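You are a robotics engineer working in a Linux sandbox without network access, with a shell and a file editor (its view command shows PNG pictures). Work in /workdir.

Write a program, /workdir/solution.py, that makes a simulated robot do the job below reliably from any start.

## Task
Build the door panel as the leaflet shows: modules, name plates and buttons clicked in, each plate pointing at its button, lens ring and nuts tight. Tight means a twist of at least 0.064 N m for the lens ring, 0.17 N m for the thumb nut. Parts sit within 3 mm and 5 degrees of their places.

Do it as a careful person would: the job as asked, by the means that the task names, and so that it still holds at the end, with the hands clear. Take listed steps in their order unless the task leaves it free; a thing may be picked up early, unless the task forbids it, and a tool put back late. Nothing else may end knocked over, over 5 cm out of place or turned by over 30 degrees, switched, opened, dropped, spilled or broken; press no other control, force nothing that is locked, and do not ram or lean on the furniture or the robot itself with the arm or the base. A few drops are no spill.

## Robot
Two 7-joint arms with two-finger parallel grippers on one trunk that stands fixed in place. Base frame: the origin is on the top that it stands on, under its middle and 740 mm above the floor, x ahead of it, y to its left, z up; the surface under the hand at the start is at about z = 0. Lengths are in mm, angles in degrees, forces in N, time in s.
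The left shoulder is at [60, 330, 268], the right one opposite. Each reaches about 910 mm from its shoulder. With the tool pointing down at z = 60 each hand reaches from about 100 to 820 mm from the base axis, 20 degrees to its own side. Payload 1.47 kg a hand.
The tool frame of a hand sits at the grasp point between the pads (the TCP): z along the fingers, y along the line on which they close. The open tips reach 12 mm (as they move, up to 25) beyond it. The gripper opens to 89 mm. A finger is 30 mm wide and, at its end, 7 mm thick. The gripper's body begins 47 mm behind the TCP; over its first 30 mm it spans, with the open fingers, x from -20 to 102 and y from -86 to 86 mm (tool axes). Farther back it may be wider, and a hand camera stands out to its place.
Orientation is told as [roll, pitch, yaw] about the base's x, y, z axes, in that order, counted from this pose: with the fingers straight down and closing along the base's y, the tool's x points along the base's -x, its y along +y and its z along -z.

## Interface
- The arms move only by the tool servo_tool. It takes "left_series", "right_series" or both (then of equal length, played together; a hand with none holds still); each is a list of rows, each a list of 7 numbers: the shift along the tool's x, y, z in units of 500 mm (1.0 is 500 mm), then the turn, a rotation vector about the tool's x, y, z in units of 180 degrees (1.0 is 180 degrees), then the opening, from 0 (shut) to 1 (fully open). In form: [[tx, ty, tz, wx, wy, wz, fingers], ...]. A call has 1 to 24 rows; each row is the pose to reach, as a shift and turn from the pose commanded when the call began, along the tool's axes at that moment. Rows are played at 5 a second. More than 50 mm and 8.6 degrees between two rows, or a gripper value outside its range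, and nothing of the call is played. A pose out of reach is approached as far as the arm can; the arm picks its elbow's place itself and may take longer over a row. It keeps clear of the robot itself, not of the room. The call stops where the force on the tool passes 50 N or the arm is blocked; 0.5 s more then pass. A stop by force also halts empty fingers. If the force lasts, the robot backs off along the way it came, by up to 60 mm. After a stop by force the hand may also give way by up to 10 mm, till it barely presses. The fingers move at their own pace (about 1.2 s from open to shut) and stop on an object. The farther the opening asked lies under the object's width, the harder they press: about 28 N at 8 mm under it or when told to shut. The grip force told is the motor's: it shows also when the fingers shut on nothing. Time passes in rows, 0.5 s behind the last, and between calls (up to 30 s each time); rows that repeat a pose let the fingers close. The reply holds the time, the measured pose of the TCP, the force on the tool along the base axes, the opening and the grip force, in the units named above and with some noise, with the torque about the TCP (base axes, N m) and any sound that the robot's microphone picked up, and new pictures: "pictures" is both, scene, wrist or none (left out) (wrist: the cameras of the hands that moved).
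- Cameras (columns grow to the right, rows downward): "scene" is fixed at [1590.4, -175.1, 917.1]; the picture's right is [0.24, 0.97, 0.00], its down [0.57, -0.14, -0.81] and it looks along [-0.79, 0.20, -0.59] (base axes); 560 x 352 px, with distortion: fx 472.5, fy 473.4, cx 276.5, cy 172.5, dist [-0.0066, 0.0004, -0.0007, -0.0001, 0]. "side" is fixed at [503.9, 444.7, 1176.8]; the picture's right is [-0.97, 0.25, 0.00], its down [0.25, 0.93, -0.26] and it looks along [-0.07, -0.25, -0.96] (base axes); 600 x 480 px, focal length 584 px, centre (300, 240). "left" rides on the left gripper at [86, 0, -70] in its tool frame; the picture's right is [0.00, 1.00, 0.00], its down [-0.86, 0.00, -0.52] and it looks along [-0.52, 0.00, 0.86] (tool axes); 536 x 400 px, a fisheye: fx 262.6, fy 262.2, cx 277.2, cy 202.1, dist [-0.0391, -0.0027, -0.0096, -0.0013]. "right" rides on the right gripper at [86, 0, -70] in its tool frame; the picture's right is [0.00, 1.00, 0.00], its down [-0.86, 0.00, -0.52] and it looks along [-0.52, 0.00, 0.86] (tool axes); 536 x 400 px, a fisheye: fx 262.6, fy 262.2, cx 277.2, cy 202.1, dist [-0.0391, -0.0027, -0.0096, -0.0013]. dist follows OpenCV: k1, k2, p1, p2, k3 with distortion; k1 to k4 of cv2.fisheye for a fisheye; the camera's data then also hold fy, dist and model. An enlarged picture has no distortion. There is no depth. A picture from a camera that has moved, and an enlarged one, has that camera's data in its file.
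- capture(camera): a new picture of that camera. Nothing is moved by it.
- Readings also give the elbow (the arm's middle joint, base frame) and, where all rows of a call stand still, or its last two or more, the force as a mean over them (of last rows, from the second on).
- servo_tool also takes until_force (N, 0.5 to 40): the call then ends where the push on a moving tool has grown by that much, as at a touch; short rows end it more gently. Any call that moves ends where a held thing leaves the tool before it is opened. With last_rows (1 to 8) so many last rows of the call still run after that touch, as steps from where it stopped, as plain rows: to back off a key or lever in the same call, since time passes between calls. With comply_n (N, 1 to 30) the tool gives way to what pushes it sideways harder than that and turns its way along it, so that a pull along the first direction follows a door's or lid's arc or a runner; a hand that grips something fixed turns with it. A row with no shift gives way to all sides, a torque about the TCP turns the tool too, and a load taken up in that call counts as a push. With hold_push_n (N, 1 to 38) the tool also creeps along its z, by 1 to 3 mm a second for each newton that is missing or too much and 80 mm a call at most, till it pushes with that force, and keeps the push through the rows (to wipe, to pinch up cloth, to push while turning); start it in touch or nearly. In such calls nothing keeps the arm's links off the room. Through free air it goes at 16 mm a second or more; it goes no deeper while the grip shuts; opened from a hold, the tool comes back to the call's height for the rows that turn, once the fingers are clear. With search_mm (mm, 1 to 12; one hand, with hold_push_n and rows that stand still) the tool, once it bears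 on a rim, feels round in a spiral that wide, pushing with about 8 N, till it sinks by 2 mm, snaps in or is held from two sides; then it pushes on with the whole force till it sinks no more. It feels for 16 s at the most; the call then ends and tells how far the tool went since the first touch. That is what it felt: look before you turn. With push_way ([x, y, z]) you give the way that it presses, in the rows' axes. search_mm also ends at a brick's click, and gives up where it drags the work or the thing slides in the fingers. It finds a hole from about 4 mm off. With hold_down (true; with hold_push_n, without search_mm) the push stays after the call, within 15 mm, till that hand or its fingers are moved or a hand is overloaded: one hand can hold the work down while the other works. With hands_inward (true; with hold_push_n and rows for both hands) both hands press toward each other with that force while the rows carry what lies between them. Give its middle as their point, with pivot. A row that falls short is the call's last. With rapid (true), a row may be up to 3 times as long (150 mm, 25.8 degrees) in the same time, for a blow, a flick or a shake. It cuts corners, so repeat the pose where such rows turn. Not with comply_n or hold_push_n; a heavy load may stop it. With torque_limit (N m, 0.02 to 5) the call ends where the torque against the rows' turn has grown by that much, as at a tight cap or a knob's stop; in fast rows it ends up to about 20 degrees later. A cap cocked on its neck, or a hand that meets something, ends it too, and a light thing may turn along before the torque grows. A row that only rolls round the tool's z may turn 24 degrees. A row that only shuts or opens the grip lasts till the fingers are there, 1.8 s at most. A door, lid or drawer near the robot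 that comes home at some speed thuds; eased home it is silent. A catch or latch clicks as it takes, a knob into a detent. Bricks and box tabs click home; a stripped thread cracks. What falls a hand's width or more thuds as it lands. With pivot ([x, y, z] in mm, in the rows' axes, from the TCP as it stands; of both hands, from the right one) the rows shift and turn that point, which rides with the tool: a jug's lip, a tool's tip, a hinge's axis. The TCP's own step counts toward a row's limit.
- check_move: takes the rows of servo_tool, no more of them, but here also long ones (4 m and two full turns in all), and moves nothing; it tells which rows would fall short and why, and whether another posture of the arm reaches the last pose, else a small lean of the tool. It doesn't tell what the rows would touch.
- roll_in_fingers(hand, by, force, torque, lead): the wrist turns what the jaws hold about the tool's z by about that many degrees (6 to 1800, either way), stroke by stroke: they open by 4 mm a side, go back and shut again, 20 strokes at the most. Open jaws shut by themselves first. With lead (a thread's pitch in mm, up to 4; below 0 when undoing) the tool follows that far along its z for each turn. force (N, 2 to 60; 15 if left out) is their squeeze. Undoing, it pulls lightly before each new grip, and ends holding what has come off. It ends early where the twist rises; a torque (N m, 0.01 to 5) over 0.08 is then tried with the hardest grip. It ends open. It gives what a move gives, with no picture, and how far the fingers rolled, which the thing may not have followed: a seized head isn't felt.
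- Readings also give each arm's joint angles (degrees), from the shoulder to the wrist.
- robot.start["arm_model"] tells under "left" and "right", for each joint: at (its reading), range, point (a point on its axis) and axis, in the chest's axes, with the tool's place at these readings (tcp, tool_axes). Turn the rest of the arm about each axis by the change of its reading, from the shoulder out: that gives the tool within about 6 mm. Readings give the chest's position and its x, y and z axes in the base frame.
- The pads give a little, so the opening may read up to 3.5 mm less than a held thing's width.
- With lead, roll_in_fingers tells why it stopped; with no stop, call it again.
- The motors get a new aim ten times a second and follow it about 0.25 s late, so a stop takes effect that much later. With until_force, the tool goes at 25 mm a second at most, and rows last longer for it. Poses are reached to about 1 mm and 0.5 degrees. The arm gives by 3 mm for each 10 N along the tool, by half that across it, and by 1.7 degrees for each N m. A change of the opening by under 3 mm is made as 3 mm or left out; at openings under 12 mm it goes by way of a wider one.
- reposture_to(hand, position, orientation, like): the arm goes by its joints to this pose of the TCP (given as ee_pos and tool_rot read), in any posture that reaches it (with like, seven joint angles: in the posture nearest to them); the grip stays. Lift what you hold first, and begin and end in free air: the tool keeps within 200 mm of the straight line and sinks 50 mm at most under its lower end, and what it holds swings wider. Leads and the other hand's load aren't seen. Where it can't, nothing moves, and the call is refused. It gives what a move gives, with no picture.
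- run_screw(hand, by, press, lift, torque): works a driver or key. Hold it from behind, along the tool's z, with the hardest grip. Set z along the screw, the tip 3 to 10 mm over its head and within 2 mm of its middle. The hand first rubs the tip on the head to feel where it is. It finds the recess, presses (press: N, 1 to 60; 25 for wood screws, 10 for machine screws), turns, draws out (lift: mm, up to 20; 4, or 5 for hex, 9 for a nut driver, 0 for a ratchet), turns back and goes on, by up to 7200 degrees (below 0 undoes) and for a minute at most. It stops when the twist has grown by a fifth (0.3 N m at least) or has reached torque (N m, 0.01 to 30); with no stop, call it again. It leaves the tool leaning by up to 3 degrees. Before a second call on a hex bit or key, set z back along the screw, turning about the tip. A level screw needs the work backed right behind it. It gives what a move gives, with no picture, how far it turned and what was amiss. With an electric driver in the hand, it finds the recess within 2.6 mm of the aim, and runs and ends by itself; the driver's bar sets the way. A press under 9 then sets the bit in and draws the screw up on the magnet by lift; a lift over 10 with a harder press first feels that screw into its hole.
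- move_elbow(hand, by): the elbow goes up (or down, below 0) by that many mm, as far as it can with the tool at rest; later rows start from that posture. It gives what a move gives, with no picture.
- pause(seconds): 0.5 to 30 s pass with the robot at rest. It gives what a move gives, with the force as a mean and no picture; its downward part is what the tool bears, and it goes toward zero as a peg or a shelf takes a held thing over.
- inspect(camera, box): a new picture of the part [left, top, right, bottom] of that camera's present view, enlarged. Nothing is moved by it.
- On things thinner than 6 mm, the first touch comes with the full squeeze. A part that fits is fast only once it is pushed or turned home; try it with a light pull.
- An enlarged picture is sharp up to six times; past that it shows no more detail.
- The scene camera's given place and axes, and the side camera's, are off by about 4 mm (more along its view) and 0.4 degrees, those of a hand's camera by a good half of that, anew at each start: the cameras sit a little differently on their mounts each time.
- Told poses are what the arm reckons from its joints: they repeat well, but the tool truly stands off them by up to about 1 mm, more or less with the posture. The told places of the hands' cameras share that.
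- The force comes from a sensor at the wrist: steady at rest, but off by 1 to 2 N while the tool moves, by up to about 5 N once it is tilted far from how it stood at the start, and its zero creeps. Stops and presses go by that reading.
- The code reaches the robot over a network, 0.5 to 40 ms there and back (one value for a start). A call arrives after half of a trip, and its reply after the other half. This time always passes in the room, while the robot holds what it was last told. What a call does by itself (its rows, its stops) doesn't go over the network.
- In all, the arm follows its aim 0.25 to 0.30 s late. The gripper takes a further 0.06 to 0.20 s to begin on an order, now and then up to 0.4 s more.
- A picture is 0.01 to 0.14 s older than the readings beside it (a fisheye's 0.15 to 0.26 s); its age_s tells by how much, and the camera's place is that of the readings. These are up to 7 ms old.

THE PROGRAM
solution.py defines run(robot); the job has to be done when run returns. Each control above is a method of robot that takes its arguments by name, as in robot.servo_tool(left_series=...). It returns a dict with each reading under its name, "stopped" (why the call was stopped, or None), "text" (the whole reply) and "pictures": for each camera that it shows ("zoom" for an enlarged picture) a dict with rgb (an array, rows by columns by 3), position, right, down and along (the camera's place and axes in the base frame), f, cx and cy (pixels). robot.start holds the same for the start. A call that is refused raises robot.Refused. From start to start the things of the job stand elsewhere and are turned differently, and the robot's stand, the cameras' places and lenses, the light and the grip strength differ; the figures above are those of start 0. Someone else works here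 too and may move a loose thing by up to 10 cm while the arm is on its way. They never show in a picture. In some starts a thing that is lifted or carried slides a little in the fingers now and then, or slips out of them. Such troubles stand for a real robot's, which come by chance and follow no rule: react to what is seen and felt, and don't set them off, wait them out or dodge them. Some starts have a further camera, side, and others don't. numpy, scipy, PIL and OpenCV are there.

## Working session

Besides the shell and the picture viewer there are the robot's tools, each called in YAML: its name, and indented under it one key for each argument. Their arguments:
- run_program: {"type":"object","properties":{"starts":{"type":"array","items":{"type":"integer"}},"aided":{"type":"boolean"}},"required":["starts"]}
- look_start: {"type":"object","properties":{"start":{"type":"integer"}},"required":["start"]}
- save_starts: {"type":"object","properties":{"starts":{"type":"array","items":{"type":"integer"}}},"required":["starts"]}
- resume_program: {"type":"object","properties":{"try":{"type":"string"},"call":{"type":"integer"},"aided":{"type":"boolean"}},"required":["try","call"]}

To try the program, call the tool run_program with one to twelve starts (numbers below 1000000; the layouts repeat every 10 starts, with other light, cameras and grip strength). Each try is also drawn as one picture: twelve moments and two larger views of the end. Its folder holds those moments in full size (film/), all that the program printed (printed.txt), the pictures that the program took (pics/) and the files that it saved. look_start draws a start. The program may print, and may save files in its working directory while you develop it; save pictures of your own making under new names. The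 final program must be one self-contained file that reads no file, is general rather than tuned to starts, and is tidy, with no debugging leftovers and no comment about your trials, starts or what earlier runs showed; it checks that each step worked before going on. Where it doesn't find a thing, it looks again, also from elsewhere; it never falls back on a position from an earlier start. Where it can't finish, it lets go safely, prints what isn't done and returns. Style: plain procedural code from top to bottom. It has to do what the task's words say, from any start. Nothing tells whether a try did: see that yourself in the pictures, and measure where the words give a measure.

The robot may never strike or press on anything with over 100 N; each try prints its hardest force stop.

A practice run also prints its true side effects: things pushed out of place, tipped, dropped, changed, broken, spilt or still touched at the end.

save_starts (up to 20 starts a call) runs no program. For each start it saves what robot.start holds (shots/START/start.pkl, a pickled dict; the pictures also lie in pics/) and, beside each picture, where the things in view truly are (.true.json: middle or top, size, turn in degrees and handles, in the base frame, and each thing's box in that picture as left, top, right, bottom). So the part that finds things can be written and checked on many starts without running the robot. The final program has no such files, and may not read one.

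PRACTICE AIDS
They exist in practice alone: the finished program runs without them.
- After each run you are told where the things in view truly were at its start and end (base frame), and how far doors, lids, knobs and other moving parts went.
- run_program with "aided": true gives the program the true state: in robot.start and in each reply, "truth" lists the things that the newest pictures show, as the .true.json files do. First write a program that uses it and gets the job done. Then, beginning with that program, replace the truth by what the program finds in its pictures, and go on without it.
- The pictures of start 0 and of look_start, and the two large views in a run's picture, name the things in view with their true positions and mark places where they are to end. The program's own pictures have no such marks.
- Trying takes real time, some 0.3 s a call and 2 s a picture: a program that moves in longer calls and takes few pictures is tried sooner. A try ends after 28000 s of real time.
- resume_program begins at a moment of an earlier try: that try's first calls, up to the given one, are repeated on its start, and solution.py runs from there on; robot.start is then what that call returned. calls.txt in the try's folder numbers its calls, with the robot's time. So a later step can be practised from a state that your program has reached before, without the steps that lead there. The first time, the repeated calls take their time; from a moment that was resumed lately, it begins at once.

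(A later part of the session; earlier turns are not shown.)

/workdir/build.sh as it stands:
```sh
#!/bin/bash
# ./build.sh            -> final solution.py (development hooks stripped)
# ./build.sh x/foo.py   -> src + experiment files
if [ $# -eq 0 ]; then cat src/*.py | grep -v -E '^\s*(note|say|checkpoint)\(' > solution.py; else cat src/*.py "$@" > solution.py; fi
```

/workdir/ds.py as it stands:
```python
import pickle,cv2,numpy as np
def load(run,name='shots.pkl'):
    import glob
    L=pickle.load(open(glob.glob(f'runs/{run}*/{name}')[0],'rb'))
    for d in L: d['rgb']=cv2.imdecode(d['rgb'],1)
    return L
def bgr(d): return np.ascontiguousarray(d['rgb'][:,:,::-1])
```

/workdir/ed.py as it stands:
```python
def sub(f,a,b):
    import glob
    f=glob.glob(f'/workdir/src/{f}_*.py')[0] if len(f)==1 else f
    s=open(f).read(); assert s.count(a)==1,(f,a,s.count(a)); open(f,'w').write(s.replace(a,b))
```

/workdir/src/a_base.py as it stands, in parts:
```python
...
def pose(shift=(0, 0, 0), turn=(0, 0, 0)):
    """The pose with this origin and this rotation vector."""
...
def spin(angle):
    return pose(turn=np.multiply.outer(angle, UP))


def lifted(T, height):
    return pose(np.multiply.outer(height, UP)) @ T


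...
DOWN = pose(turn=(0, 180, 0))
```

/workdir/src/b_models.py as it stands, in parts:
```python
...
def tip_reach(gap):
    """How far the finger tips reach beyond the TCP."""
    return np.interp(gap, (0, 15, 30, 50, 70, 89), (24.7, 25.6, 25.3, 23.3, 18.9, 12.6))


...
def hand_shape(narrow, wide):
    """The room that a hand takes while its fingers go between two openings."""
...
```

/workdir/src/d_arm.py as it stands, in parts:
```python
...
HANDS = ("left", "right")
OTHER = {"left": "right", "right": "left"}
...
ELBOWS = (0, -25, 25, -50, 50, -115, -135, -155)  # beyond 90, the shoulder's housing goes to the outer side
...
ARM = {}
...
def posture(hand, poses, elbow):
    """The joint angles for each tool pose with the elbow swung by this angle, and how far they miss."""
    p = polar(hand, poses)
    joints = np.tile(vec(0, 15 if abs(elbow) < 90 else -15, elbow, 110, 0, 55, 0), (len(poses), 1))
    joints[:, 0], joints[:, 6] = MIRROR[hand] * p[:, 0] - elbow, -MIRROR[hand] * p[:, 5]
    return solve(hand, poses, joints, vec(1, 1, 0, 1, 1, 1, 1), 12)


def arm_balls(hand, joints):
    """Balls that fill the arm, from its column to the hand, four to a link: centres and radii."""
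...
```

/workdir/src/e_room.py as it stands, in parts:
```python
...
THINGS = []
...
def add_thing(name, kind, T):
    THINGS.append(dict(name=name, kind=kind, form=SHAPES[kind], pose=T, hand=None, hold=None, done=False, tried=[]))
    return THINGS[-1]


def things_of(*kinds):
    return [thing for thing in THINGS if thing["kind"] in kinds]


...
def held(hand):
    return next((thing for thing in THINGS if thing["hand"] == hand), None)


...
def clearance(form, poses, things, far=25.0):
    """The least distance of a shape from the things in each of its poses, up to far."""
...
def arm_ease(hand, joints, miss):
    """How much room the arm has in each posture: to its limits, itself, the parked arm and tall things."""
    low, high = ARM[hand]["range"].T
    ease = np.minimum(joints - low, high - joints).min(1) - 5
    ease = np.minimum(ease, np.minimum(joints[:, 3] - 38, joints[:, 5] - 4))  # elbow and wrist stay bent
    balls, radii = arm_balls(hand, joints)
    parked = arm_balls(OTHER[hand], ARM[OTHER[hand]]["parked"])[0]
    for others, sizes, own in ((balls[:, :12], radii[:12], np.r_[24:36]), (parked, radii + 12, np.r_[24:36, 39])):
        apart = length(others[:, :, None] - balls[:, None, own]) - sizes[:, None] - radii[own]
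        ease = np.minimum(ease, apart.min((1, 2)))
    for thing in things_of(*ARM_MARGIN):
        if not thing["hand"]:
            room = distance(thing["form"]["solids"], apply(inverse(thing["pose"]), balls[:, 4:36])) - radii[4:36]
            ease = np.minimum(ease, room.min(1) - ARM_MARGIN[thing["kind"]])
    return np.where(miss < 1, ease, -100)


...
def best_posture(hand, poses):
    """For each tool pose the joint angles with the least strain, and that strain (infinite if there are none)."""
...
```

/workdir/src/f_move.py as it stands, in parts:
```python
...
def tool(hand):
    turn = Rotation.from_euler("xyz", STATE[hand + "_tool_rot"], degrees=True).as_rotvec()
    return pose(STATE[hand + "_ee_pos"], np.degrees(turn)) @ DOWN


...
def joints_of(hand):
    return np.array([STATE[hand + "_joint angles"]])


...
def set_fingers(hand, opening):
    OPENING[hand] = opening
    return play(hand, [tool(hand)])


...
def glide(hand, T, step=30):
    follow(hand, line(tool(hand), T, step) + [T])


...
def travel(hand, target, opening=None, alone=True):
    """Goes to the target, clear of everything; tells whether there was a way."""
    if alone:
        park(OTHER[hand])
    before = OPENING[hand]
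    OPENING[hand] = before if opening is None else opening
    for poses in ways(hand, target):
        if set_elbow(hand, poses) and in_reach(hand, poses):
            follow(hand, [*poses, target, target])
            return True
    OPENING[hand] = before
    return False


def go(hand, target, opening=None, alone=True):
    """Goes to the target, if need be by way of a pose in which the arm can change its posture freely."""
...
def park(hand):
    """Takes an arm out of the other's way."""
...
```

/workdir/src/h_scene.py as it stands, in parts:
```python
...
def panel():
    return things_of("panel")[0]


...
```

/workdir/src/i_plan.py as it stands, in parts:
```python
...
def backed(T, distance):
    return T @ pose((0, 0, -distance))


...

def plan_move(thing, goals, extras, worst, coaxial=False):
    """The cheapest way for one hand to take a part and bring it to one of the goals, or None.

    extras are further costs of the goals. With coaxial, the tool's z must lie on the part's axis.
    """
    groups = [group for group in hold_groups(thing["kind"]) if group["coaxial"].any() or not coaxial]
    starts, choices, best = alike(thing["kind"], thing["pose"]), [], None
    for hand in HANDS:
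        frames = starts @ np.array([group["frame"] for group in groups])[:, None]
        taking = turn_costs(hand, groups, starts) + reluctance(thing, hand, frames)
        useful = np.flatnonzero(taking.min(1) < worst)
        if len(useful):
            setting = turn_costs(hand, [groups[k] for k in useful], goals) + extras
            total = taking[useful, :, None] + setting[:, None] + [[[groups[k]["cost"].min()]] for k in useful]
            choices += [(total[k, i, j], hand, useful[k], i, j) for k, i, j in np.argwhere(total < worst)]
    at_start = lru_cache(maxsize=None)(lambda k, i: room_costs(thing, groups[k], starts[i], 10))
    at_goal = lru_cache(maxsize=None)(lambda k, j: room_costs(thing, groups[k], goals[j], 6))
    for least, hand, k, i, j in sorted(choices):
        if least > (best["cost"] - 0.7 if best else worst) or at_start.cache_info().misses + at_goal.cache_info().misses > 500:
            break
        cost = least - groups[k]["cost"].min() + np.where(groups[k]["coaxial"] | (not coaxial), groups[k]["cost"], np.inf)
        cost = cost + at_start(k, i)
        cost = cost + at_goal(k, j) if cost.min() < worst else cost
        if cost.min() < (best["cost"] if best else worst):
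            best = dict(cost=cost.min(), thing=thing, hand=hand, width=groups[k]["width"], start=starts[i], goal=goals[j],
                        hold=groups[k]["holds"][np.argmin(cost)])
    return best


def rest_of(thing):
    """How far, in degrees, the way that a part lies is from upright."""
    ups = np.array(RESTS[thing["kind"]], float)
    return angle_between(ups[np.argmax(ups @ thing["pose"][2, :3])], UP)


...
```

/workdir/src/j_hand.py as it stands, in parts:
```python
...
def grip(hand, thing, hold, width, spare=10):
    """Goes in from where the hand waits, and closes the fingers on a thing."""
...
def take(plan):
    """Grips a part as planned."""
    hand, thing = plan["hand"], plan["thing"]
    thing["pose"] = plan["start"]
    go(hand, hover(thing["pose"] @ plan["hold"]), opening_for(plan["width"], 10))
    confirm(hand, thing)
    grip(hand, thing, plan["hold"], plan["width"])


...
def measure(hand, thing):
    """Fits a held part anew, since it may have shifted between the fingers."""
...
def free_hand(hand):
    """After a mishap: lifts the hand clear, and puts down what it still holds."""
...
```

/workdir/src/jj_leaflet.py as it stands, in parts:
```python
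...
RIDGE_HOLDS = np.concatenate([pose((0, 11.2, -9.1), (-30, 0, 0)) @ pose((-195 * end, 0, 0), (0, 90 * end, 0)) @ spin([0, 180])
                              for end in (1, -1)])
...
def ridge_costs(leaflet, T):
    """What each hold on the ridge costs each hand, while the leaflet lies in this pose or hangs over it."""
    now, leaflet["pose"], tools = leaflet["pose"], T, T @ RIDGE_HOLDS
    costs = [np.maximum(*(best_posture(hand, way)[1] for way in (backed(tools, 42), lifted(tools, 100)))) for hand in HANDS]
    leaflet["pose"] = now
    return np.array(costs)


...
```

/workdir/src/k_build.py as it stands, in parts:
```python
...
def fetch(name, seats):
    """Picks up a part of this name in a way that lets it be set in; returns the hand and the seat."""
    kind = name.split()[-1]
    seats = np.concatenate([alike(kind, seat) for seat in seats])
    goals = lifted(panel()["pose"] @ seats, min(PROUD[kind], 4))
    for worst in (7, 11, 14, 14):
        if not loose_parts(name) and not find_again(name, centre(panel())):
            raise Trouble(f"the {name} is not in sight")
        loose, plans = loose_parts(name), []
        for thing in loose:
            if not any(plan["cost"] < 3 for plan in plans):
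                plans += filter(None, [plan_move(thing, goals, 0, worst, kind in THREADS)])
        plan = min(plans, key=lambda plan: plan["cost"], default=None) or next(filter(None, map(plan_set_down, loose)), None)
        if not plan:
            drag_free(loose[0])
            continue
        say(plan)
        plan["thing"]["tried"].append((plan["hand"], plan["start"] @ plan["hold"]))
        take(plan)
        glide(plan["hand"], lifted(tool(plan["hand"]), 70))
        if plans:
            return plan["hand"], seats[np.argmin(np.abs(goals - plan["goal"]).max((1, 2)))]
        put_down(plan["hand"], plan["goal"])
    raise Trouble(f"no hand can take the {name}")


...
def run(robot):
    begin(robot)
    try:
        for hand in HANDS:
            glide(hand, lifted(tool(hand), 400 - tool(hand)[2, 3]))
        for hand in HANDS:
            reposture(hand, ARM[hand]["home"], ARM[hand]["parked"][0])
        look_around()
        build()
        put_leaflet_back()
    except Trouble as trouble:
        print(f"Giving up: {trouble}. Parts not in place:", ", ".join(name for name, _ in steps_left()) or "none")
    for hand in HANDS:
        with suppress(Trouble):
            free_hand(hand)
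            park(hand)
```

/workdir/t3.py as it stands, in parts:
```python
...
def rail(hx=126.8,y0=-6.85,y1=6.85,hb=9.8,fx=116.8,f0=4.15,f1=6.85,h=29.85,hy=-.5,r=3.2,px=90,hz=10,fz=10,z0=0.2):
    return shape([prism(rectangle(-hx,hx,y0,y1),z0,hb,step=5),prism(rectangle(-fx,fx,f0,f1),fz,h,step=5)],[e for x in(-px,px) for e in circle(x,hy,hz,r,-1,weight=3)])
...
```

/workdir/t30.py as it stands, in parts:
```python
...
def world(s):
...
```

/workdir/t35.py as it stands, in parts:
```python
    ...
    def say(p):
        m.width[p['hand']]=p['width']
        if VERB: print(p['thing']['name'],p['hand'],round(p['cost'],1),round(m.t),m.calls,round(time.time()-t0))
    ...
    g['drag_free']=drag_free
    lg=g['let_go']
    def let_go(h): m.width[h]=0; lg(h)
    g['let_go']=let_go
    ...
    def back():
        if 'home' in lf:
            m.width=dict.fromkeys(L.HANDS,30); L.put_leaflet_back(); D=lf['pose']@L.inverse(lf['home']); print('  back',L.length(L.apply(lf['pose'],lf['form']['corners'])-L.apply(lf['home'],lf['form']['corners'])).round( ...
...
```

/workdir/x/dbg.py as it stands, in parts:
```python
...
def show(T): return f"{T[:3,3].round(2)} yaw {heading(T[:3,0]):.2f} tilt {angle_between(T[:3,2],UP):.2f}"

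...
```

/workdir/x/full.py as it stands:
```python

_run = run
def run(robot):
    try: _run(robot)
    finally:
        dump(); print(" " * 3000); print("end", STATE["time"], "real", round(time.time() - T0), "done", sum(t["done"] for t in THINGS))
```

```bash
cd /workdir; python3 - <<'EOF'
from ed import sub
sub('e','''    """How much room the arm has in each posture: to its limits, itself, the parked arm and tall things."""''','''    """How much room the arm has in each posture: to its limits, itself, the other arm and tall things."""''')
sub('e','''    parked = arm_balls(OTHER[hand], ARM[OTHER[hand]]["parked"])[0]
    for others, sizes, own in ((balls[:, :12], radii[:12], np.r_[24:36]), (parked, radii + 12, np.r_[24:36, 39])):''','''    other = arm_balls(OTHER[hand], joints_of(OTHER[hand]) if held(OTHER[hand]) else ARM[OTHER[hand]]["parked"])[0]
    for others, sizes, own in ((balls[:, :12], radii[:12], np.r_[24:36]), (other, radii + 12, np.r_[24:36, 39])):''')
sub('f','''    if alone:
        park(OTHER[hand])''','''    if alone and not held(OTHER[hand]):
        park(OTHER[hand])''')
sub('i','def plan_move(thing, goals, extras, worst, coaxial=False):','def plan_move(thing, goals, extras, worst, coaxial=False, hands=HANDS):')
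sub('i','''    for hand in HANDS:
        frames =''','''    for hand in hands:
        frames =''')
sub('j','''    """Grips a part as planned."""
    hand, thing = plan["hand"], plan["thing"]
    thing["pose"] = plan["start"]
''','''    """Grips a part as planned."""
    hand, thing = plan["hand"], plan["thing"]
    say(plan)
    thing["pose"] = plan["start"]
    thing["tried"].append((hand, plan["start"] @ plan["hold"]))
''')
sub('k','''        say(plan)
        plan["thing"]["tried"].append((plan["hand"], plan["start"] @ plan["hold"]))
''','')
sub('k','''        plan = min(plans, key=lambda plan: plan["cost"], default=None) or next(filter(None, map(plan_set_down, loose)), None)
''','''        if not plans and kind == "rail" and any(hand_over(thing) for thing in loose if rest_of(thing) > 45):
            continue
        plan = cheapest(plans) or next(filter(None, map(plan_set_down, loose)), None)
''')
sub('i','''def rest_of(thing):''','''def cheapest(plans):
    return min(filter(None, plans), key=lambda plan: plan["cost"], default=None)


def rest_of(thing):''')
s=open('src/j_hand.py').read()
s+='''

def hand_over(rail):
    """Stands up a rail that lies on its side, if a hand can lift it: the other takes it over by its flange."""
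    meetings = pose((400, 0, 220)) @ spin([[180], [0]]) @ pose(turn=(-45, 0, 0))
    plan = cheapest(plan_move(rail, goals, 0, 18, hands=[hand]) for hand, goals in zip(HANDS, meetings))
    if not plan:
        return False
    giver, taker = plan["hand"], OTHER[plan["hand"]]
    take(plan)
    glide(giver, lifted(tool(giver), 70))
    go(giver, plan["goal"] @ rail["hold"])
    measure(giver, rail)
    x, turn = np.array(list(product(range(-70, 71, 5), (0, 180)))).T
    holds = pose(np.outer(x, (1, 0, 0)) + (0, 5.5, 17 + tip_reach(3))) @ spin(turn) @ DOWN
    room = clearance(hand_shape(3, 17), rail["pose"] @ holds, [dict(form=hand_shape(10, 20), pose=tool(giver))], 15)
    hold = holds[np.argmin(best_posture(taker, rail["pose"] @ holds)[1] + np.abs(x) / 25 - room)]
    go(taker, backed(rail["pose"] @ hold, 60), 17)
    grip(taker, rail, hold, 3)
    set_fingers(giver, 20)
    glide(giver, backed(tool(giver), 100), 15)
    free_hand(taker)
    return True
'''
open('src/j_hand.py','w').write(s)
s=open('t35.py').read()
s=s.replace("    lg=g['let_go']\n","    gr=g['grip']\n    def grip(h,t,hold,w,*a): m.width[h]=w; gr(h,t,hold,w,*a)\n    g['grip']=grip\n    lg=g['let_go']\n")
open('t35.py','w').write(s)
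EOF
V=1 python3 t35.py 8 2>&1 | tail -32
```

```text
== 8
camera right 1.7 4 2 3
speaker right 0.4 22 15 4
reader right 2.9 43 29 9
ring right 0.3 60 42 9
   drag white plate right
white plate right 1.6 208 62 17
yellow plate right 0.8 228 76 18
green plate right 0.8 243 89 19
button right 0.8 258 102 23
button right 1.4 276 115 30
button right 2.0 294 128 34
rail right 1.1 311 141 35
rail left 11.4 329 154 35
    reposture right [ 83. -50. -36. 110. -29. 112.  38.] [  8. -32.   0. 113.  -0.  99.  -0.]
    reposture left [  69.  -25. -115.   73.  -23.   95.   14.] [-27.  20. -50.  73.  15.  93. -10.]
    reposture left [-28.  20. -49.  73.  15.  93.  -9.] [  69.  -25. -115.   73.  -23.   95.   14.]
rail right 0.4 380 186 37
block right 0.7 397 199 38
block right 1.9 422 213 38
nut right 0.8 443 226 39
    reposture right [ 68.  50.  17.  62. -14.  69.  40.] [ 52.  59.  50.  60. -43.  77.  52.]
nut left 2.0 584 241 44
    reposture right [-107.   46.  146.  111.  -25.  108.   32.] [  8. -32.   0. 113.  -0.  99.  -0.]
    reposture left [  69.  -25. -115.   73.  -23.   95.   14.] [-45.  16. -25.  74.   7.  92.  -4.]
nut right 0.1 611 258 45
    reposture left [-42.  16. -29.  74.   8.  92.  -5.] [  69.  -25. -115.   73.  -23.   95.   14.]
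  back [21. 28. 15. 14. 21. 28. 14. 14. 22. 29. 34. 27. 21. 28. 34. 27.] [-11.  -4.  22.] [-0.  0. 18.] [ 2. -6. -0.]
    reposture right [-56. -45.  33. 111.  24. 108. -31.] [  8. -32.   0. 113.  -0.  99.  -0.]
  sim 791 calls 292 cpu 48
```

```bash
cd /workdir
(python3 t35.py 0 1 2 3 2>&1 | tail -30) & (python3 t35.py 4 6 7 9 2>&1 | tail -30 > o1.txt); wait; cat o1.txt; ./build.sh x/dbg.py x/full.py
```

```text
== 0
   drag green plate right
  sim 729 calls 254 cpu 42
== 1
  sim 779 calls 291 cpu 59
== 2
  sim 689 calls 233 cpu 35
== 3
  sim 807 calls 298 cpu 57
== 4
  sim 723 calls 250 cpu 40
== 6
  sim 778 calls 278 cpu 45
== 7
  sim 801 calls 282 cpu 40
== 9
  sim 743 calls 268 cpu 43
```

run_program:
  starts: [85,88,82,83,84]

```text
start 85: the program ran to its end; ended at 235 s after 224 calls; force stops 0; side effects: none; picture: runs/035_start85/film.png
truly, at the start (base frame, mm): side rail middle [421.0, 149.0, 23.0], turned -54.0 degrees; end block middle [441.0, 266.0, 16.0], turned 133.0 degrees; side rail middle [541.0, 124.0, 23.0], turned -40.0 degrees; end block middle [212.0, 454.0, 10.0], turned 86.0 degrees; camera module middle [531.0, -321.0, 18.0], turned 139.0 degrees; speaker module middle [684.0, -264.0, 23.0], turned -127.0 degrees; reader module middle [662.0, -114.0, 23.0], turned 132.0 degrees; lens ring middle [728.0, -177.0, 14.0], turned 135.0 degrees; white name plate middle [126.0, 209.0, 16.0], turned 32.0 degrees; call button middle [285.0, 230.0, 16.0], turned -9.0 degrees; yellow name plate middle [237.0, 131.0, 16.0], turned 135.0 degrees; call button middle [240.0, 219.0, 16.0], turned 135.0 degrees; green name plate middle [165.0, 185.0, 16.0], turned -68.0 degrees; call button middle [223.0, 266.0,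 16.0], turned 148.0 degrees; thumb nut middle [223.0, 329.0, 16.0], turned 135.0 degrees; thumb nut middle [308.0, 420.0, 8.0], turned -113.0 degrees
truly, at the end (base frame, mm): side rail middle [421.0, 149.0, 23.0], turned -54.0 degrees; end block middle [441.0, 266.0, 16.0], turned 133.0 degrees; side rail middle [541.0, 124.0, 23.0], turned -40.0 degrees; end block middle [212.0, 454.0, 10.0], turned 86.0 degrees; camera module middle [531.0, -321.0, 18.0], turned 139.0 degrees; speaker module middle [684.0, -264.0, 23.0], turned -127.0 degrees; reader module middle [662.0, -114.0, 23.0], turned 132.0 degrees; lens ring middle [728.0, -177.0, 14.0], turned 135.0 degrees; white name plate middle [126.0, 209.0, 16.0], turned 32.0 degrees; call button middle [285.0, 230.0, 16.0], turned -9.0 degrees; yellow name plate middle [237.0, 131.0, 16.0], turned 135.0 degrees; call button middle [240.0, 219.0, 16.0], turned 135.0 degrees; green name plate middle [165.0, 185.0, 16.0], turned -68.0 degrees; call button middle [223.0, 266.0, 16.0], turned 148.0 degrees; thumb nut middle [223.0, 329.0, 16.0], turned 135.0 degrees; thumb nut middle [308.0, 420.0, 8.0], turned -113.0 degrees
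                                                                                                                                                                                                                                                                                                                                                                                                                                                                                                                                                                                                                                                                                                                                                                                                                                                                                                                                                                                                                                                                                                                                                                                                                                                                                                                                                                                                                                                                                                                                                                                                                                                                                                                                                                                                                                                                                                                                                                                                                                                                                                                                                                                                                                                                                                                                                                                                                                                                                                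                                                                         
end 235.5 real 257 done 0

start 88: the program ran to its end; ended at 1599 s after 898 calls; force stops 0; side effects: none; picture: runs/035_start88/film.png
truly, at the start (base frame, mm): side rail middle [733.0, -108.0, 23.0], turned 134.0 degrees; end block middle [398.0, 270.0, 18.0], turned 36.0 degrees; side rail middle [804.0, -56.0, 7.0], turned -45.0 degrees; end block middle [25.0, 134.0, 10.0], turned 43.0 degrees; camera module middle [588.0, -265.0, 26.0], turned -108.0 degrees; speaker module middle [654.0, -258.0, 23.0], turned 137.0 degrees; reader module middle [661.0, -110.0, 23.0], turned 135.0 degrees; lens ring middle [711.0, -164.0, 14.0], turned 44.0 degrees; white name plate middle [106.0, 48.0, 8.0], turned -45.0 degrees; call button middle [280.0, 199.0, 16.0], turned 14.0 degrees; yellow name plate middle [237.0, 131.0, 16.0], turned 135.0 degrees; call button middle [240.0, 219.0, 16.0], turned 135.0 degrees; green name plate middle [194.0, 173.0, 16.0], turned 135.0 degrees; call button middle [167.0, 280.0, 16.0], turned -36.0 degrees; thumb nut middle [212.0, 332.0, 16.0], turned -137.0 degrees; thumb nut middle [245.0, 421.0, 8.0], turned -88.0 degrees
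truly, at the end (base frame, mm): side rail middle [399.0, -25.0, 53.0], turned 135.0 degrees; end block middle [327.0, 98.0, 48.0], turned 135.0 degrees; side rail middle [450.0, 24.0, 53.0], turned -45.0 degrees; end block middle [523.0, -100.0, 48.0], turned -45.0 degrees; camera module middle [496.0, -72.0, 38.0], turned -45.0 degrees; speaker module middle [459.0, -35.0, 36.0], turned 135.0 degrees; reader module middle [428.0, -4.0, 35.0], turned 135.0 degrees; lens ring middle [496.0, -72.0, 56.0], turned 47.0 degrees; white name plate middle [405.0, 34.0, 46.0], turned 135.0 degrees; call button middle [337.0, 62.0, 46.0], turned 97.0 degrees; yellow name plate middle [381.0, 58.0, 46.0], turned 135.0 degrees; call button middle [361.0, 38.0, 46.0], turned 35.0 degrees; green name plate middle [357.0, 82.0, 46.0], turned 134.0 degrees; call button middle [385.0, 14.0, 46.0], turned 45.0 degrees; thumb nut middle [322.0, 101.0, 66.0], turned 174.0 degrees; thumb nut middle [526.0, -102.0, 66.0], turned 3.0 degrees
                                                                                                                                                                                                                                                                                                                                                                                                                                                                                                                                                                                                                                                                                                                                                                                                                                                                                                                                                                                                                                                                                                                                                                                                                                                                                                                                                                                                                 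                                                                                                                                                                                                                                                                                                                                                                                                                                                                                                                                                                                                                                                                                                                                                                                                                                                                                                                                                                                                                                                                                                                                                     
end 1598.9 real 1946 done 16

start 82: the program ran to its end; ended at 1566 s after 805 calls; force stops 0; side effects: none; picture: runs/035_start82/film.png
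truly, at the start (base frame, mm): side rail middle [494.0, 70.0, 23.0], turned 135.0 degrees; end block middle [477.0, 153.0, 18.0], turned -142.0 degrees; side rail middle [649.0, 69.0, 15.0], turned -40.0 degrees; end block middle [291.0, 303.0, 18.0], turned 135.0 degrees; camera module middle [578.0, -223.0, 26.0], turned -39.0 degrees; speaker module middle [608.0, -330.0, 20.0], turned 145.0 degrees; reader module middle [697.0, -91.0, 23.0], turned -168.0 degrees; lens ring middle [693.0, -198.0, 14.0], turned 25.0 degrees; white name plate middle [105.0, 186.0, 13.0], turned 90.0 degrees; call button middle [283.0, 177.0, 16.0], turned 135.0 degrees; yellow name plate middle [237.0, 131.0, 16.0], turned 135.0 degrees; call button middle [240.0, 219.0, 16.0], turned 135.0 degrees; green name plate middle [194.0, 173.0, 16.0], turned 135.0 degrees; call button middle [163.0, 258.0, 16.0], turned 59.0 degrees; thumb nut middle [201.0, 324.0, 16.0], turned 128.0 degrees; thumb nut middle [391.0, 310.0, 9.0], turned -63.0 degrees
truly, at the end (base frame, mm): side rail middle [398.0, -25.0, 53.0], turned 135.0 degrees; end block middle [523.0, -98.0, 48.0], turned -45.0 degrees; side rail middle [449.0, 25.0, 53.0], turned -45.0 degrees; end block middle [326.0, 99.0, 48.0], turned 135.0 degrees; camera module middle [495.0, -71.0, 38.0], turned -46.0 degrees; speaker module middle [459.0, -35.0, 35.0], turned -45.0 degrees; reader module middle [427.0, -4.0, 35.0], turned 135.0 degrees; lens ring middle [495.0, -71.0, 56.0], turned -110.0 degrees; white name plate middle [404.0, 34.0, 46.0], turned 135.0 degrees; call button middle [361.0, 39.0, 46.0], turned -164.0 degrees; yellow name plate middle [380.0, 59.0, 46.0], turned 135.0 degrees; call button middle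 [385.0, 15.0, 46.0], turned 37.0 degrees; green name plate middle [356.0, 83.0, 46.0], turned 135.0 degrees; call button middle [337.0, 63.0, 46.0], turned 105.0 degrees; thumb nut middle [322.0, 102.0, 66.0], turned 80.0 degrees; thumb nut middle [526.0, -101.0, 66.0], turned -115.0 degrees
                                                                                                                                                                                                                                                                                                                                                                                                                                                                                                                                                                                                                                                                                                                                                                                                                                                                                                                                                                                                                                                                                                                                                                                                                                                                                                                                                                                                                                                                                                                                                                                                                                                                                                                                                                                                                                                                                                                                                                                                                                                                                                                                                                                          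                                                                                                                                                                                                                                                                                                                                                                            
end 1565.5 real 2087 done 16

start 83: the program ran to its end; ended at 1579 s after 814 calls; force stops 0; side effects: none; picture: runs/035_start83/film.png
truly, at the start (base frame, mm): side rail middle [582.0, 101.0, 15.0], turned 139.0 degrees; end block middle [246.0, 413.0, 10.0], turned 46.0 degrees; side rail middle [482.0, 53.0, 23.0], turned 107.0 degrees; end block middle [412.0, 227.0, 16.0], turned 124.0 degrees; camera module middle [552.0, -286.0, 26.0], turned 154.0 degrees; speaker module middle [592.0, -369.0, 21.0], turned -137.0 degrees; reader module middle [645.0, -102.0, 23.0], turned -176.0 degrees; lens ring middle [671.0, -196.0, 14.0], turned -54.0 degrees; white name plate middle [52.0, 157.0, 9.0], turned 146.0 degrees; call button middle [272.0, 146.0, 16.0], turned -51.0 degrees; yellow name plate middle [202.0, 95.0, 16.0], turned 135.0 degrees; call button middle [206.0, 156.0, 16.0], turned -38.0 degrees; green name plate middle [159.0, 138.0, 16.0], turned 135.0 degrees; call button middle [160.0, 191.0, 16.0], turned -155.0 degrees; thumb nut middle [216.0, 255.0, 16.0], turned 10.0 degrees; thumb nut middle [199.0, 354.0, 9.0], turned -68.0 degrees
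truly, at the end (base frame, mm): side rail middle [413.0, -10.0, 53.0], turned -45.0 degrees; end block middle [289.0, 63.0, 48.0], turned 135.0 degrees; side rail middle [364.0, -60.0, 53.0], turned 135.0 degrees; end block middle [488.0, -134.0, 48.0], turned -45.0 degrees; camera module middle [460.0, -107.0, 38.0], turned 134.0 degrees; speaker module middle [423.0, -70.0, 35.0], turned 135.0 degrees; reader module middle [392.0, -39.0, 35.0], turned -45.0 degrees; lens ring middle [460.0, -107.0, 56.0], turned -50.0 degrees; white name plate middle [369.0, -1.0, 46.0], turned 136.0 degrees; call button middle [325.0, 4.0, 46.0], turned -134.0 degrees; yellow name plate middle [345.0, 23.0, 46.0], turned 135.0 degrees; call button middle [349.0, -20.0, 46.0], turned 43.0 degrees; green name plate middle [321.0, 47.0, 46.0], turned 135.0 degrees; call button middle [301.0, 28.0, 46.0], turned 67.0 degrees; thumb nut middle [287.0, 67.0, 66.0], turned -177.0 degrees; thumb nut middle [491.0, -137.0, 66.0], turned 165.0 degrees
                                                                                                                                                                                                                                                                                                                                                                                                                                                                                                                                                                                                                                                                                                                                                                                                                                                                                                                                                                                                                                                                                                                                                                                                                                                                                                                                                                                                        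                                                                                                                                                                                                                                                                                                                                                                                                                                                                                                                                                                                                                                                                                                                                                                                                                                                                                                                                                                                                                                                                                                                                                              
end 1578.7 real 2037 done 16

start 84: the program ran to its end; ended at 1293 s after 641 calls; force stops 0; side effects: none; picture: runs/035_start84/film.png
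truly, at the start (base frame, mm): side rail middle [494.0, 0.0, 23.0], turned 135.0 degrees; end block middle [416.0, 234.0, 10.0], turned 46.0 degrees; side rail middle [611.0, 17.0, 21.0], turned 127.0 degrees; end block middle [307.0, 275.0, 18.0], turned -82.0 degrees; camera module middle [578.0, -311.0, 26.0], turned -149.0 degrees; speaker module middle [484.0, -431.0, 15.0], turned -71.0 degrees; reader module middle [647.0, -148.0, 23.0], turned -81.0 degrees; lens ring middle [708.0, -224.0, 14.0], turned -55.0 degrees; white name plate middle [67.0, 72.0, 8.0], turned -141.0 degrees; call button middle [294.0, 132.0, 16.0], turned 146.0 degrees; yellow name plate middle [237.0, 60.0, 16.0], turned 135.0 degrees; call button middle [252.0, 153.0, 16.0], turned -149.0 degrees; green name plate middle [194.0, 103.0, 16.0], turned 135.0 degrees; call button middle [166.0, 200.0, 16.0], turned 14.0 degrees; thumb nut middle [210.0, 264.0, 16.0], turned -96.0 degrees; thumb nut middle [182.0, 314.0, 8.0], turned -31.0 degrees
truly, at the end (base frame, mm): side rail middle [400.0, -97.0, 53.0], turned 135.0 degrees; end block middle [325.0, 27.0, 48.0], turned 135.0 degrees; side rail middle [450.0, -46.0, 53.0], turned -45.0 degrees; end block middle [523.0, -171.0, 48.0], turned -45.0 degrees; camera module middle [496.0, -143.0, 38.0], turned 134.0 degrees; speaker module middle [459.0, -106.0, 35.0], turned -45.0 degrees; reader module middle [428.0, -75.0, 35.0], turned -45.0 degrees; lens ring middle [496.0, -143.0, 56.0], turned -30.0 degrees; white name plate middle [405.0, -37.0, 46.0], turned 135.0 degrees; call button middle [337.0, -8.0, 46.0], turned 46.0 degrees; yellow name plate middle [381.0, -13.0, 46.0], turned 135.0 degrees; call button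 middle [361.0, -32.0, 46.0], turned -88.0 degrees; green name plate middle [357.0, 11.0, 46.0], turned 135.0 degrees; call button middle [385.0, -57.0, 46.0], turned -105.0 degrees; thumb nut middle [322.0, 31.0, 66.0], turned 74.0 degrees; thumb nut middle [526.0, -173.0, 66.0], turned -42.0 degrees
                                                                                                                                                                                                                                                                                                                                                                                                                                                                                                                                                                                                                                                                                                                                                                                                                                                                                                                                                                                                                                                                                                                                                                                                                                                                                                                                                                                                                                                                                                                                                                                                                                                                                                                                                                                                                                                                                                                                                                                                                                                                                                                                                                                 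                                                                                                                                                                                                                                                                                                                                                                                     
end 1293.1 real 1722 done 16
```

```bash
cd /workdir; cp solution.py old/sol_035.py; ./lg.py runs/035_start85 | cut -c1-220; echo; for s in 88 82 83 84; do echo == $s; ./lg.py runs/035_start$s | grep -E '!!|^[a-z ]+: |Giving|refused|REFUSED|reposture off|leaflet' | cut -c1-200 | head -20; done; cat lg.py
```

```text
leaflet: no hand can move the leaflet
   114 leaflet 0.58 d[ 0.1 -0.5 0.5] r[-0. -0. 0.1]
leaflet: no hand can move the leaflet
   171 leaflet 0.60 d[ 0.5 0.4 -0.3] r[0.1 0.1 0. ]
leaflet: no hand can move the leaflet
   230 leaflet 0.60 d[-1.1 -0. 0. ] r[-0. -0.1 -0.1]
Giving up: the leaflet is not where it should be. Parts not in place: camera, speaker, reader, ring, white plate, yellow plate, green plate, button, button, button, rail,
end 235.5 real 257 done 0

== 88
   140 leaflet 0.46 d[-0.4 -1.3 1.5] r[-0.7 0.7 -0.1]
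   1516 leaflet 0.62 d[-0.6 2.3 -0.9] r[-0.3 -1. 0.1]
   1594 leaflet 0.67 d[0.8 1.7 0.7] r[-0.6 0.2 0.4]
== 82
== 83
speaker: the speaker slipped out of the fingers
green plate: the green plate slipped out of the fingers
== 84
   reposture REFUSED right [ 139. -21. -113.] [23. 9. 0.] True 126.0 +S R715.0 R2.0
#!/usr/bin/env python3
# ./lg.py RUN_DIR [t0 [t1]] : compact log; with times, all notes in that span
import sys,re
L=[l.rstrip() for l in open(sys.argv[1]+'/printed.txt') if l.strip()]; a=[float(x) for x in sys.argv[2:]]+[1e9]; t=0; ref=0; out=[]
for l in L:
    m=re.match(r'\s+(\d+) (\D+?) (-?[\d.]+) d\[(.*?)\]',l) or re.search(r' t=(\d+)',l)
    if m: t=float(m[1])
    if len(a)>1 and not a[0]<=t<=a[1]: continue
    if l.startswith('   refused'):
        ref+=1
        if ref==1: out.append(l[:125])
        continue
    if ref>1: out.append(f'   (+{ref-1} refused)')
    ref=0
    if len(a)==1 and m and m.lastindex==4:
        d=[float(x) for x in m[4].split()]; k=m[2]; v=float(m[3]); lat=(d[0]**2+d[1]**2)**.5
        if k=='confirm' and v>.4 and lat<2.5 or k=='grip' and abs(v)<2.5 or k=='in hand' and v>.33 and lat<1.3 and abs(d[2])<1.5 or k=='panel' and v>.15 or k=='seated' and v>.3 and lat<1 or k=='touch' or k=='press' and 'limit' not in l or k=='roll' and 'TIGHT' not in l: continue
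        if k=='search': out[-1]+=' +S' if 'it sank' in l else ' +S?'+l[l.find('d['):][:16]; continue
        if k=='roll': out[-1]+=' R'+re.search(r'rolled: (\S+)',l)[1]; continue
        if k=='press': out[-1]+=' LIM'+re.search(r'limit at (\d+)',l)[1]; continue
    out.append(re.sub(r' real=\d+| tip\[.*?\]','',re.sub(r'(?<=\S) +',' ',l))[:170])
print('\n'.join(out[:150]))
```

View /workdir/runs/035_start88/film.png

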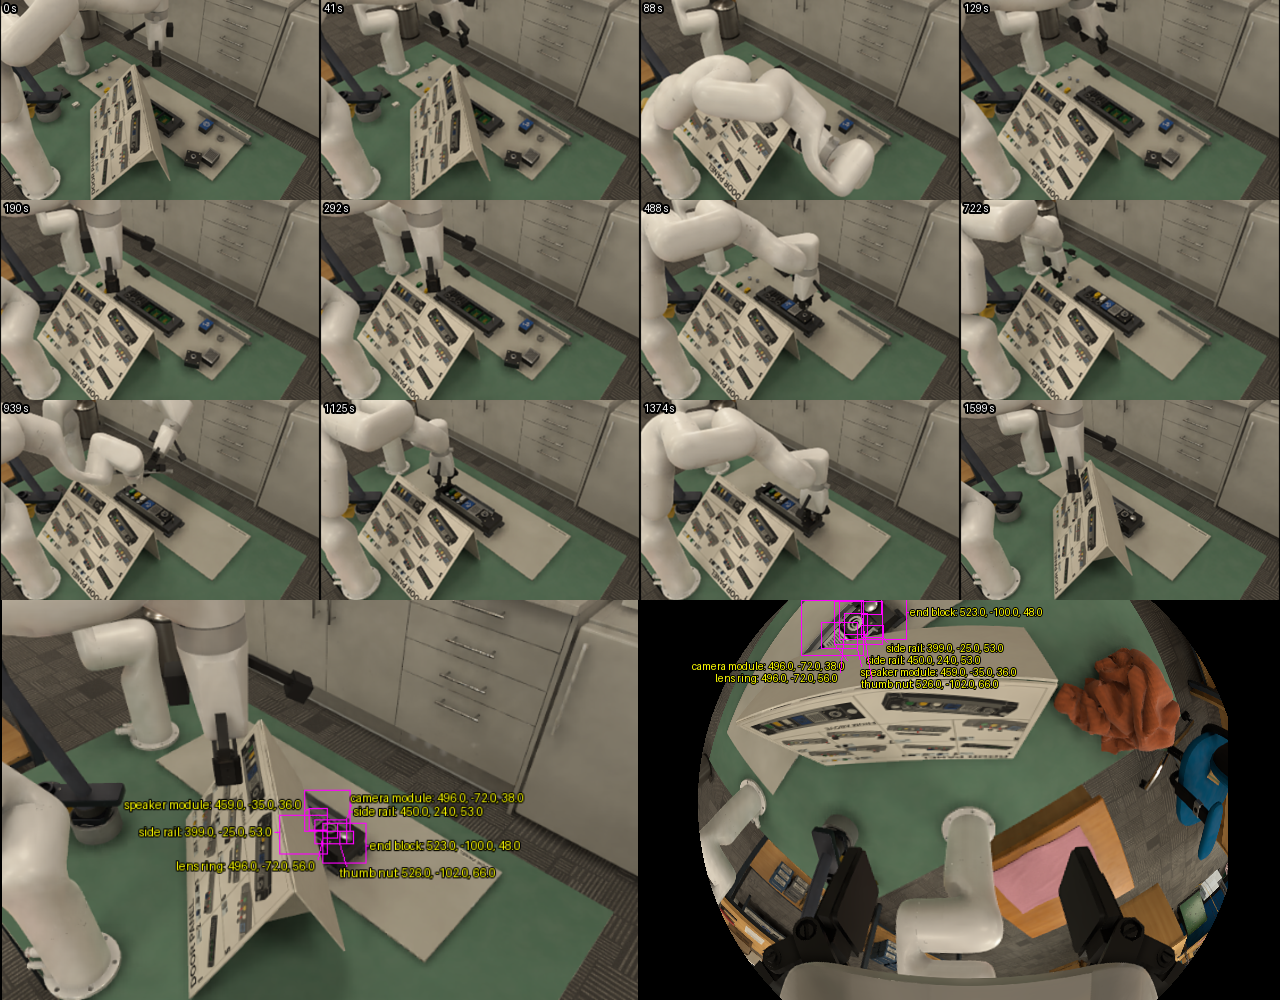

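```bash
cd /workdir; ./lg.py runs/035_start88 | cut -c1-180 | sed -n '18,70p'; cat > t57.py <<'EOF'
from t30 import *
from ds import load
L,g=world(5); th,M=pickle.load(open('runs/035_start85/things.pkl','rb'))
L.THINGS[:]=[]; [L.add_thing(*t) for t in th]; lf=L.things_of('leaflet')[0]; print(show(L,lf['pose']), show(L,L.panel()['pose']))
for n,k,T in th: print(n,T[:3,3].round(1))
print(L.ridge_costs(lf,lf['pose']))
for h,k in (('right',3),('right',2),('left',2),('left',3)):
  for b in (0,20,42):
    T=L.backed(lf['pose']@L.RIDGE_HOLDS[k],b)
    out=[]
    for e in L.ELBOWS[:5]:
        q,m=L.posture(h,T[None],e); out.append(int(L.arm_ease(h,q,m)[0]))
    print(h,k,b,T[:3,3].round(),out)
EOF
python3 t57.py; ls runs/035_start85/pics/*.json | head -3; cat runs/035_start85/pics/000_right.json | head -c 600
```

```text
   345 nut 0.47 d[245.3 421.2 0. ] r[ 0. 0. 134.8]
camera t=345 right c2.0 w54 A[ 6 528 48 0 0 67] B[ 29 511 65 0 0 106]
speaker t=411 right c0.4 w54 A[ 7 599 49 0 0 -50] B[ 37 497 65 0 0 -81]
reader t=444 right c2.8 w54 A[ 20 641 55 0 0 -65] B[ 42 493 70 0 0 -86]
ring t=477 right c0.3 w29 A[ 14 672 37 0 0 -59] B[ 31 508 81 0 0 -76] R714.0 R2.0
   616 white plate 0.48 d[134.4 98.2 0. ] r[ -0. 0. -44.5]
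white plate t=616 right c2.8 w18 A[ 80 439 33 0 0 146] B[ 47 497 72 0 0 -1] +S
yellow plate t=680 right c0.8 w18 A[ 69 497 43 0 0 -24] B[ 50 508 74 0 0 -5] +S
green plate t=718 right c0.8 w18 A[ 75 524 43 0 0 -30] B[ 54 512 74 0 0 -9]
   730 in hand 0.29 d[-0.6 0. -0.1] r[0. 0.6 0. ] +S
button t=756 right c2.0 w16 A[ 80 620 44 12 -9 -125] B[ 47 473 75 3 15 -12]
button t=792 right c1.4 w16 A[ 72 578 42 0 0 84] B[ 51 474 74 0 0 4]
button t=833 right c1.4 w16 A[ 68 574 42 0 0 -93] B[ 55 478 74 0 0 0] +S
rail t=883 right c1.0 w3 A[ 18 704 50 0 0 -64] B[ 42 452 80 0 0 -87]
rail t=906 left c11.4 w10 A[-27 794 34 -9 -28 162] B[-39 496 243 -52 0 27]
   956 in hand 0.28 d[ 0.5 -0. 1.2] r[-0. -1. 0.2]
rail t=964 right c0.4 w3 A[ 72 562 50 0 0 -77] B[ 42 533 80 0 0 93]
block t=987 right c0.6 w32 A[ 60 693 40 0 0 -114] B[ 59 506 75 0 0 -14]
   1005 in hand 0.24 d[-0.3 0. -0.1] r[ 0. -0. 0.]
block t=1017 right c2.0 w32 A[ 94 468 39 0 0 39] B[ 26 520 81 0 0 19]
   1044 seated 0.20 d[-0. 0. 0.4] r[0.7 0.1 0.6]
nut t=1044 right c0.8 w23 A[ 77 680 38 0 0 -82] B[ 59 506 92 0 0 -104] R318.0 R91.0
nut t=1251 left c2.2 w23 A[ 27 204 33 8 13 -32] B[-19 321 41 14 6 -66]
nut t=1279 right c0.1 w23 A[ 61 631 38 0 0 -106] B[ 26 520 92 0 0 109] R121.0 R1.0
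   1516 leaflet 0.62 d[-0.6 2.3 -0.9] r[-0.3 -1. 0.1]
   1531 grip -3.60 d[-0.5 -1.3 0. ] r[-0.2 0. -0.1]
   1594 leaflet 0.67 d[0.8 1.7 0.7] r[-0.6 0.2 0.4]
end 1598.9 real 1946 done 16
[512.03 -92.46 229.69] yaw 171.27 tilt 39.00 [421.1    2.41   7.98] yaw 134.93 tilt 0.00
table [0. 0. 0.]
trunk [0. 0. 0.]
left arm [ 60. 330.   0.]
right arm [  60. -330.    0.]
leaflet [512.  -92.5 229.7]
panel [421.1   2.4   8. ]
mat [421.1   2.4   8. ]
[[inf inf inf inf]
 [inf inf inf inf]]
right 3 0 [319. -66. 216.] [21, 21, 21, 21, 21]
right 3 20 [299. -63. 216.] [21, 21, 21, 21, 21]
right 3 42 [277. -59. 216.] [0, 0, 0, 0, 0]
right 2 0 [319. -66. 216.] [-53, -53, -53, -53, -53]
right 2 20 [299. -63. 216.] [-53, -53, -53, -53, -53]
right 2 42 [277. -59. 216.] [-54, -53, -54, -53, -54]
left 2 0 [319. -66. 216.] [23, 23, 23, 23, 23]
left 2 20 [299. -63. 216.] [21, 21, 21, 21, 21]
left 2 42 [277. -59. 216.] [0, 0, 0, 0, 0]
left 3 0 [319. -66. 216.] [-93, -94, -93, -94, -91]
left 3 20 [299. -63. 216.] [-93, -93, -93, -94, -92]
left 3 42 [277. -59. 216.] [-93, -93, -93, -93, -92]
runs/035_start85/pics/000_left.json
runs/035_start85/pics/000_right.json
runs/035_start85/pics/000_scene.json
{"position": [373.3, 57.9, 332.5], "right": [-0.0023, 1.0, 0.0018], "down": [0.8545, 0.001, 0.5195], "along": [0.5195, 0.0028, -0.8545], "f": 262.6, "cx": 277.2, "cy": 202.1, "fy": 262.2, "dist": [-0.0391, -0.0027, -0.0096, -0.0013], "model": "fisheye", "age_s": 0.239}
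```

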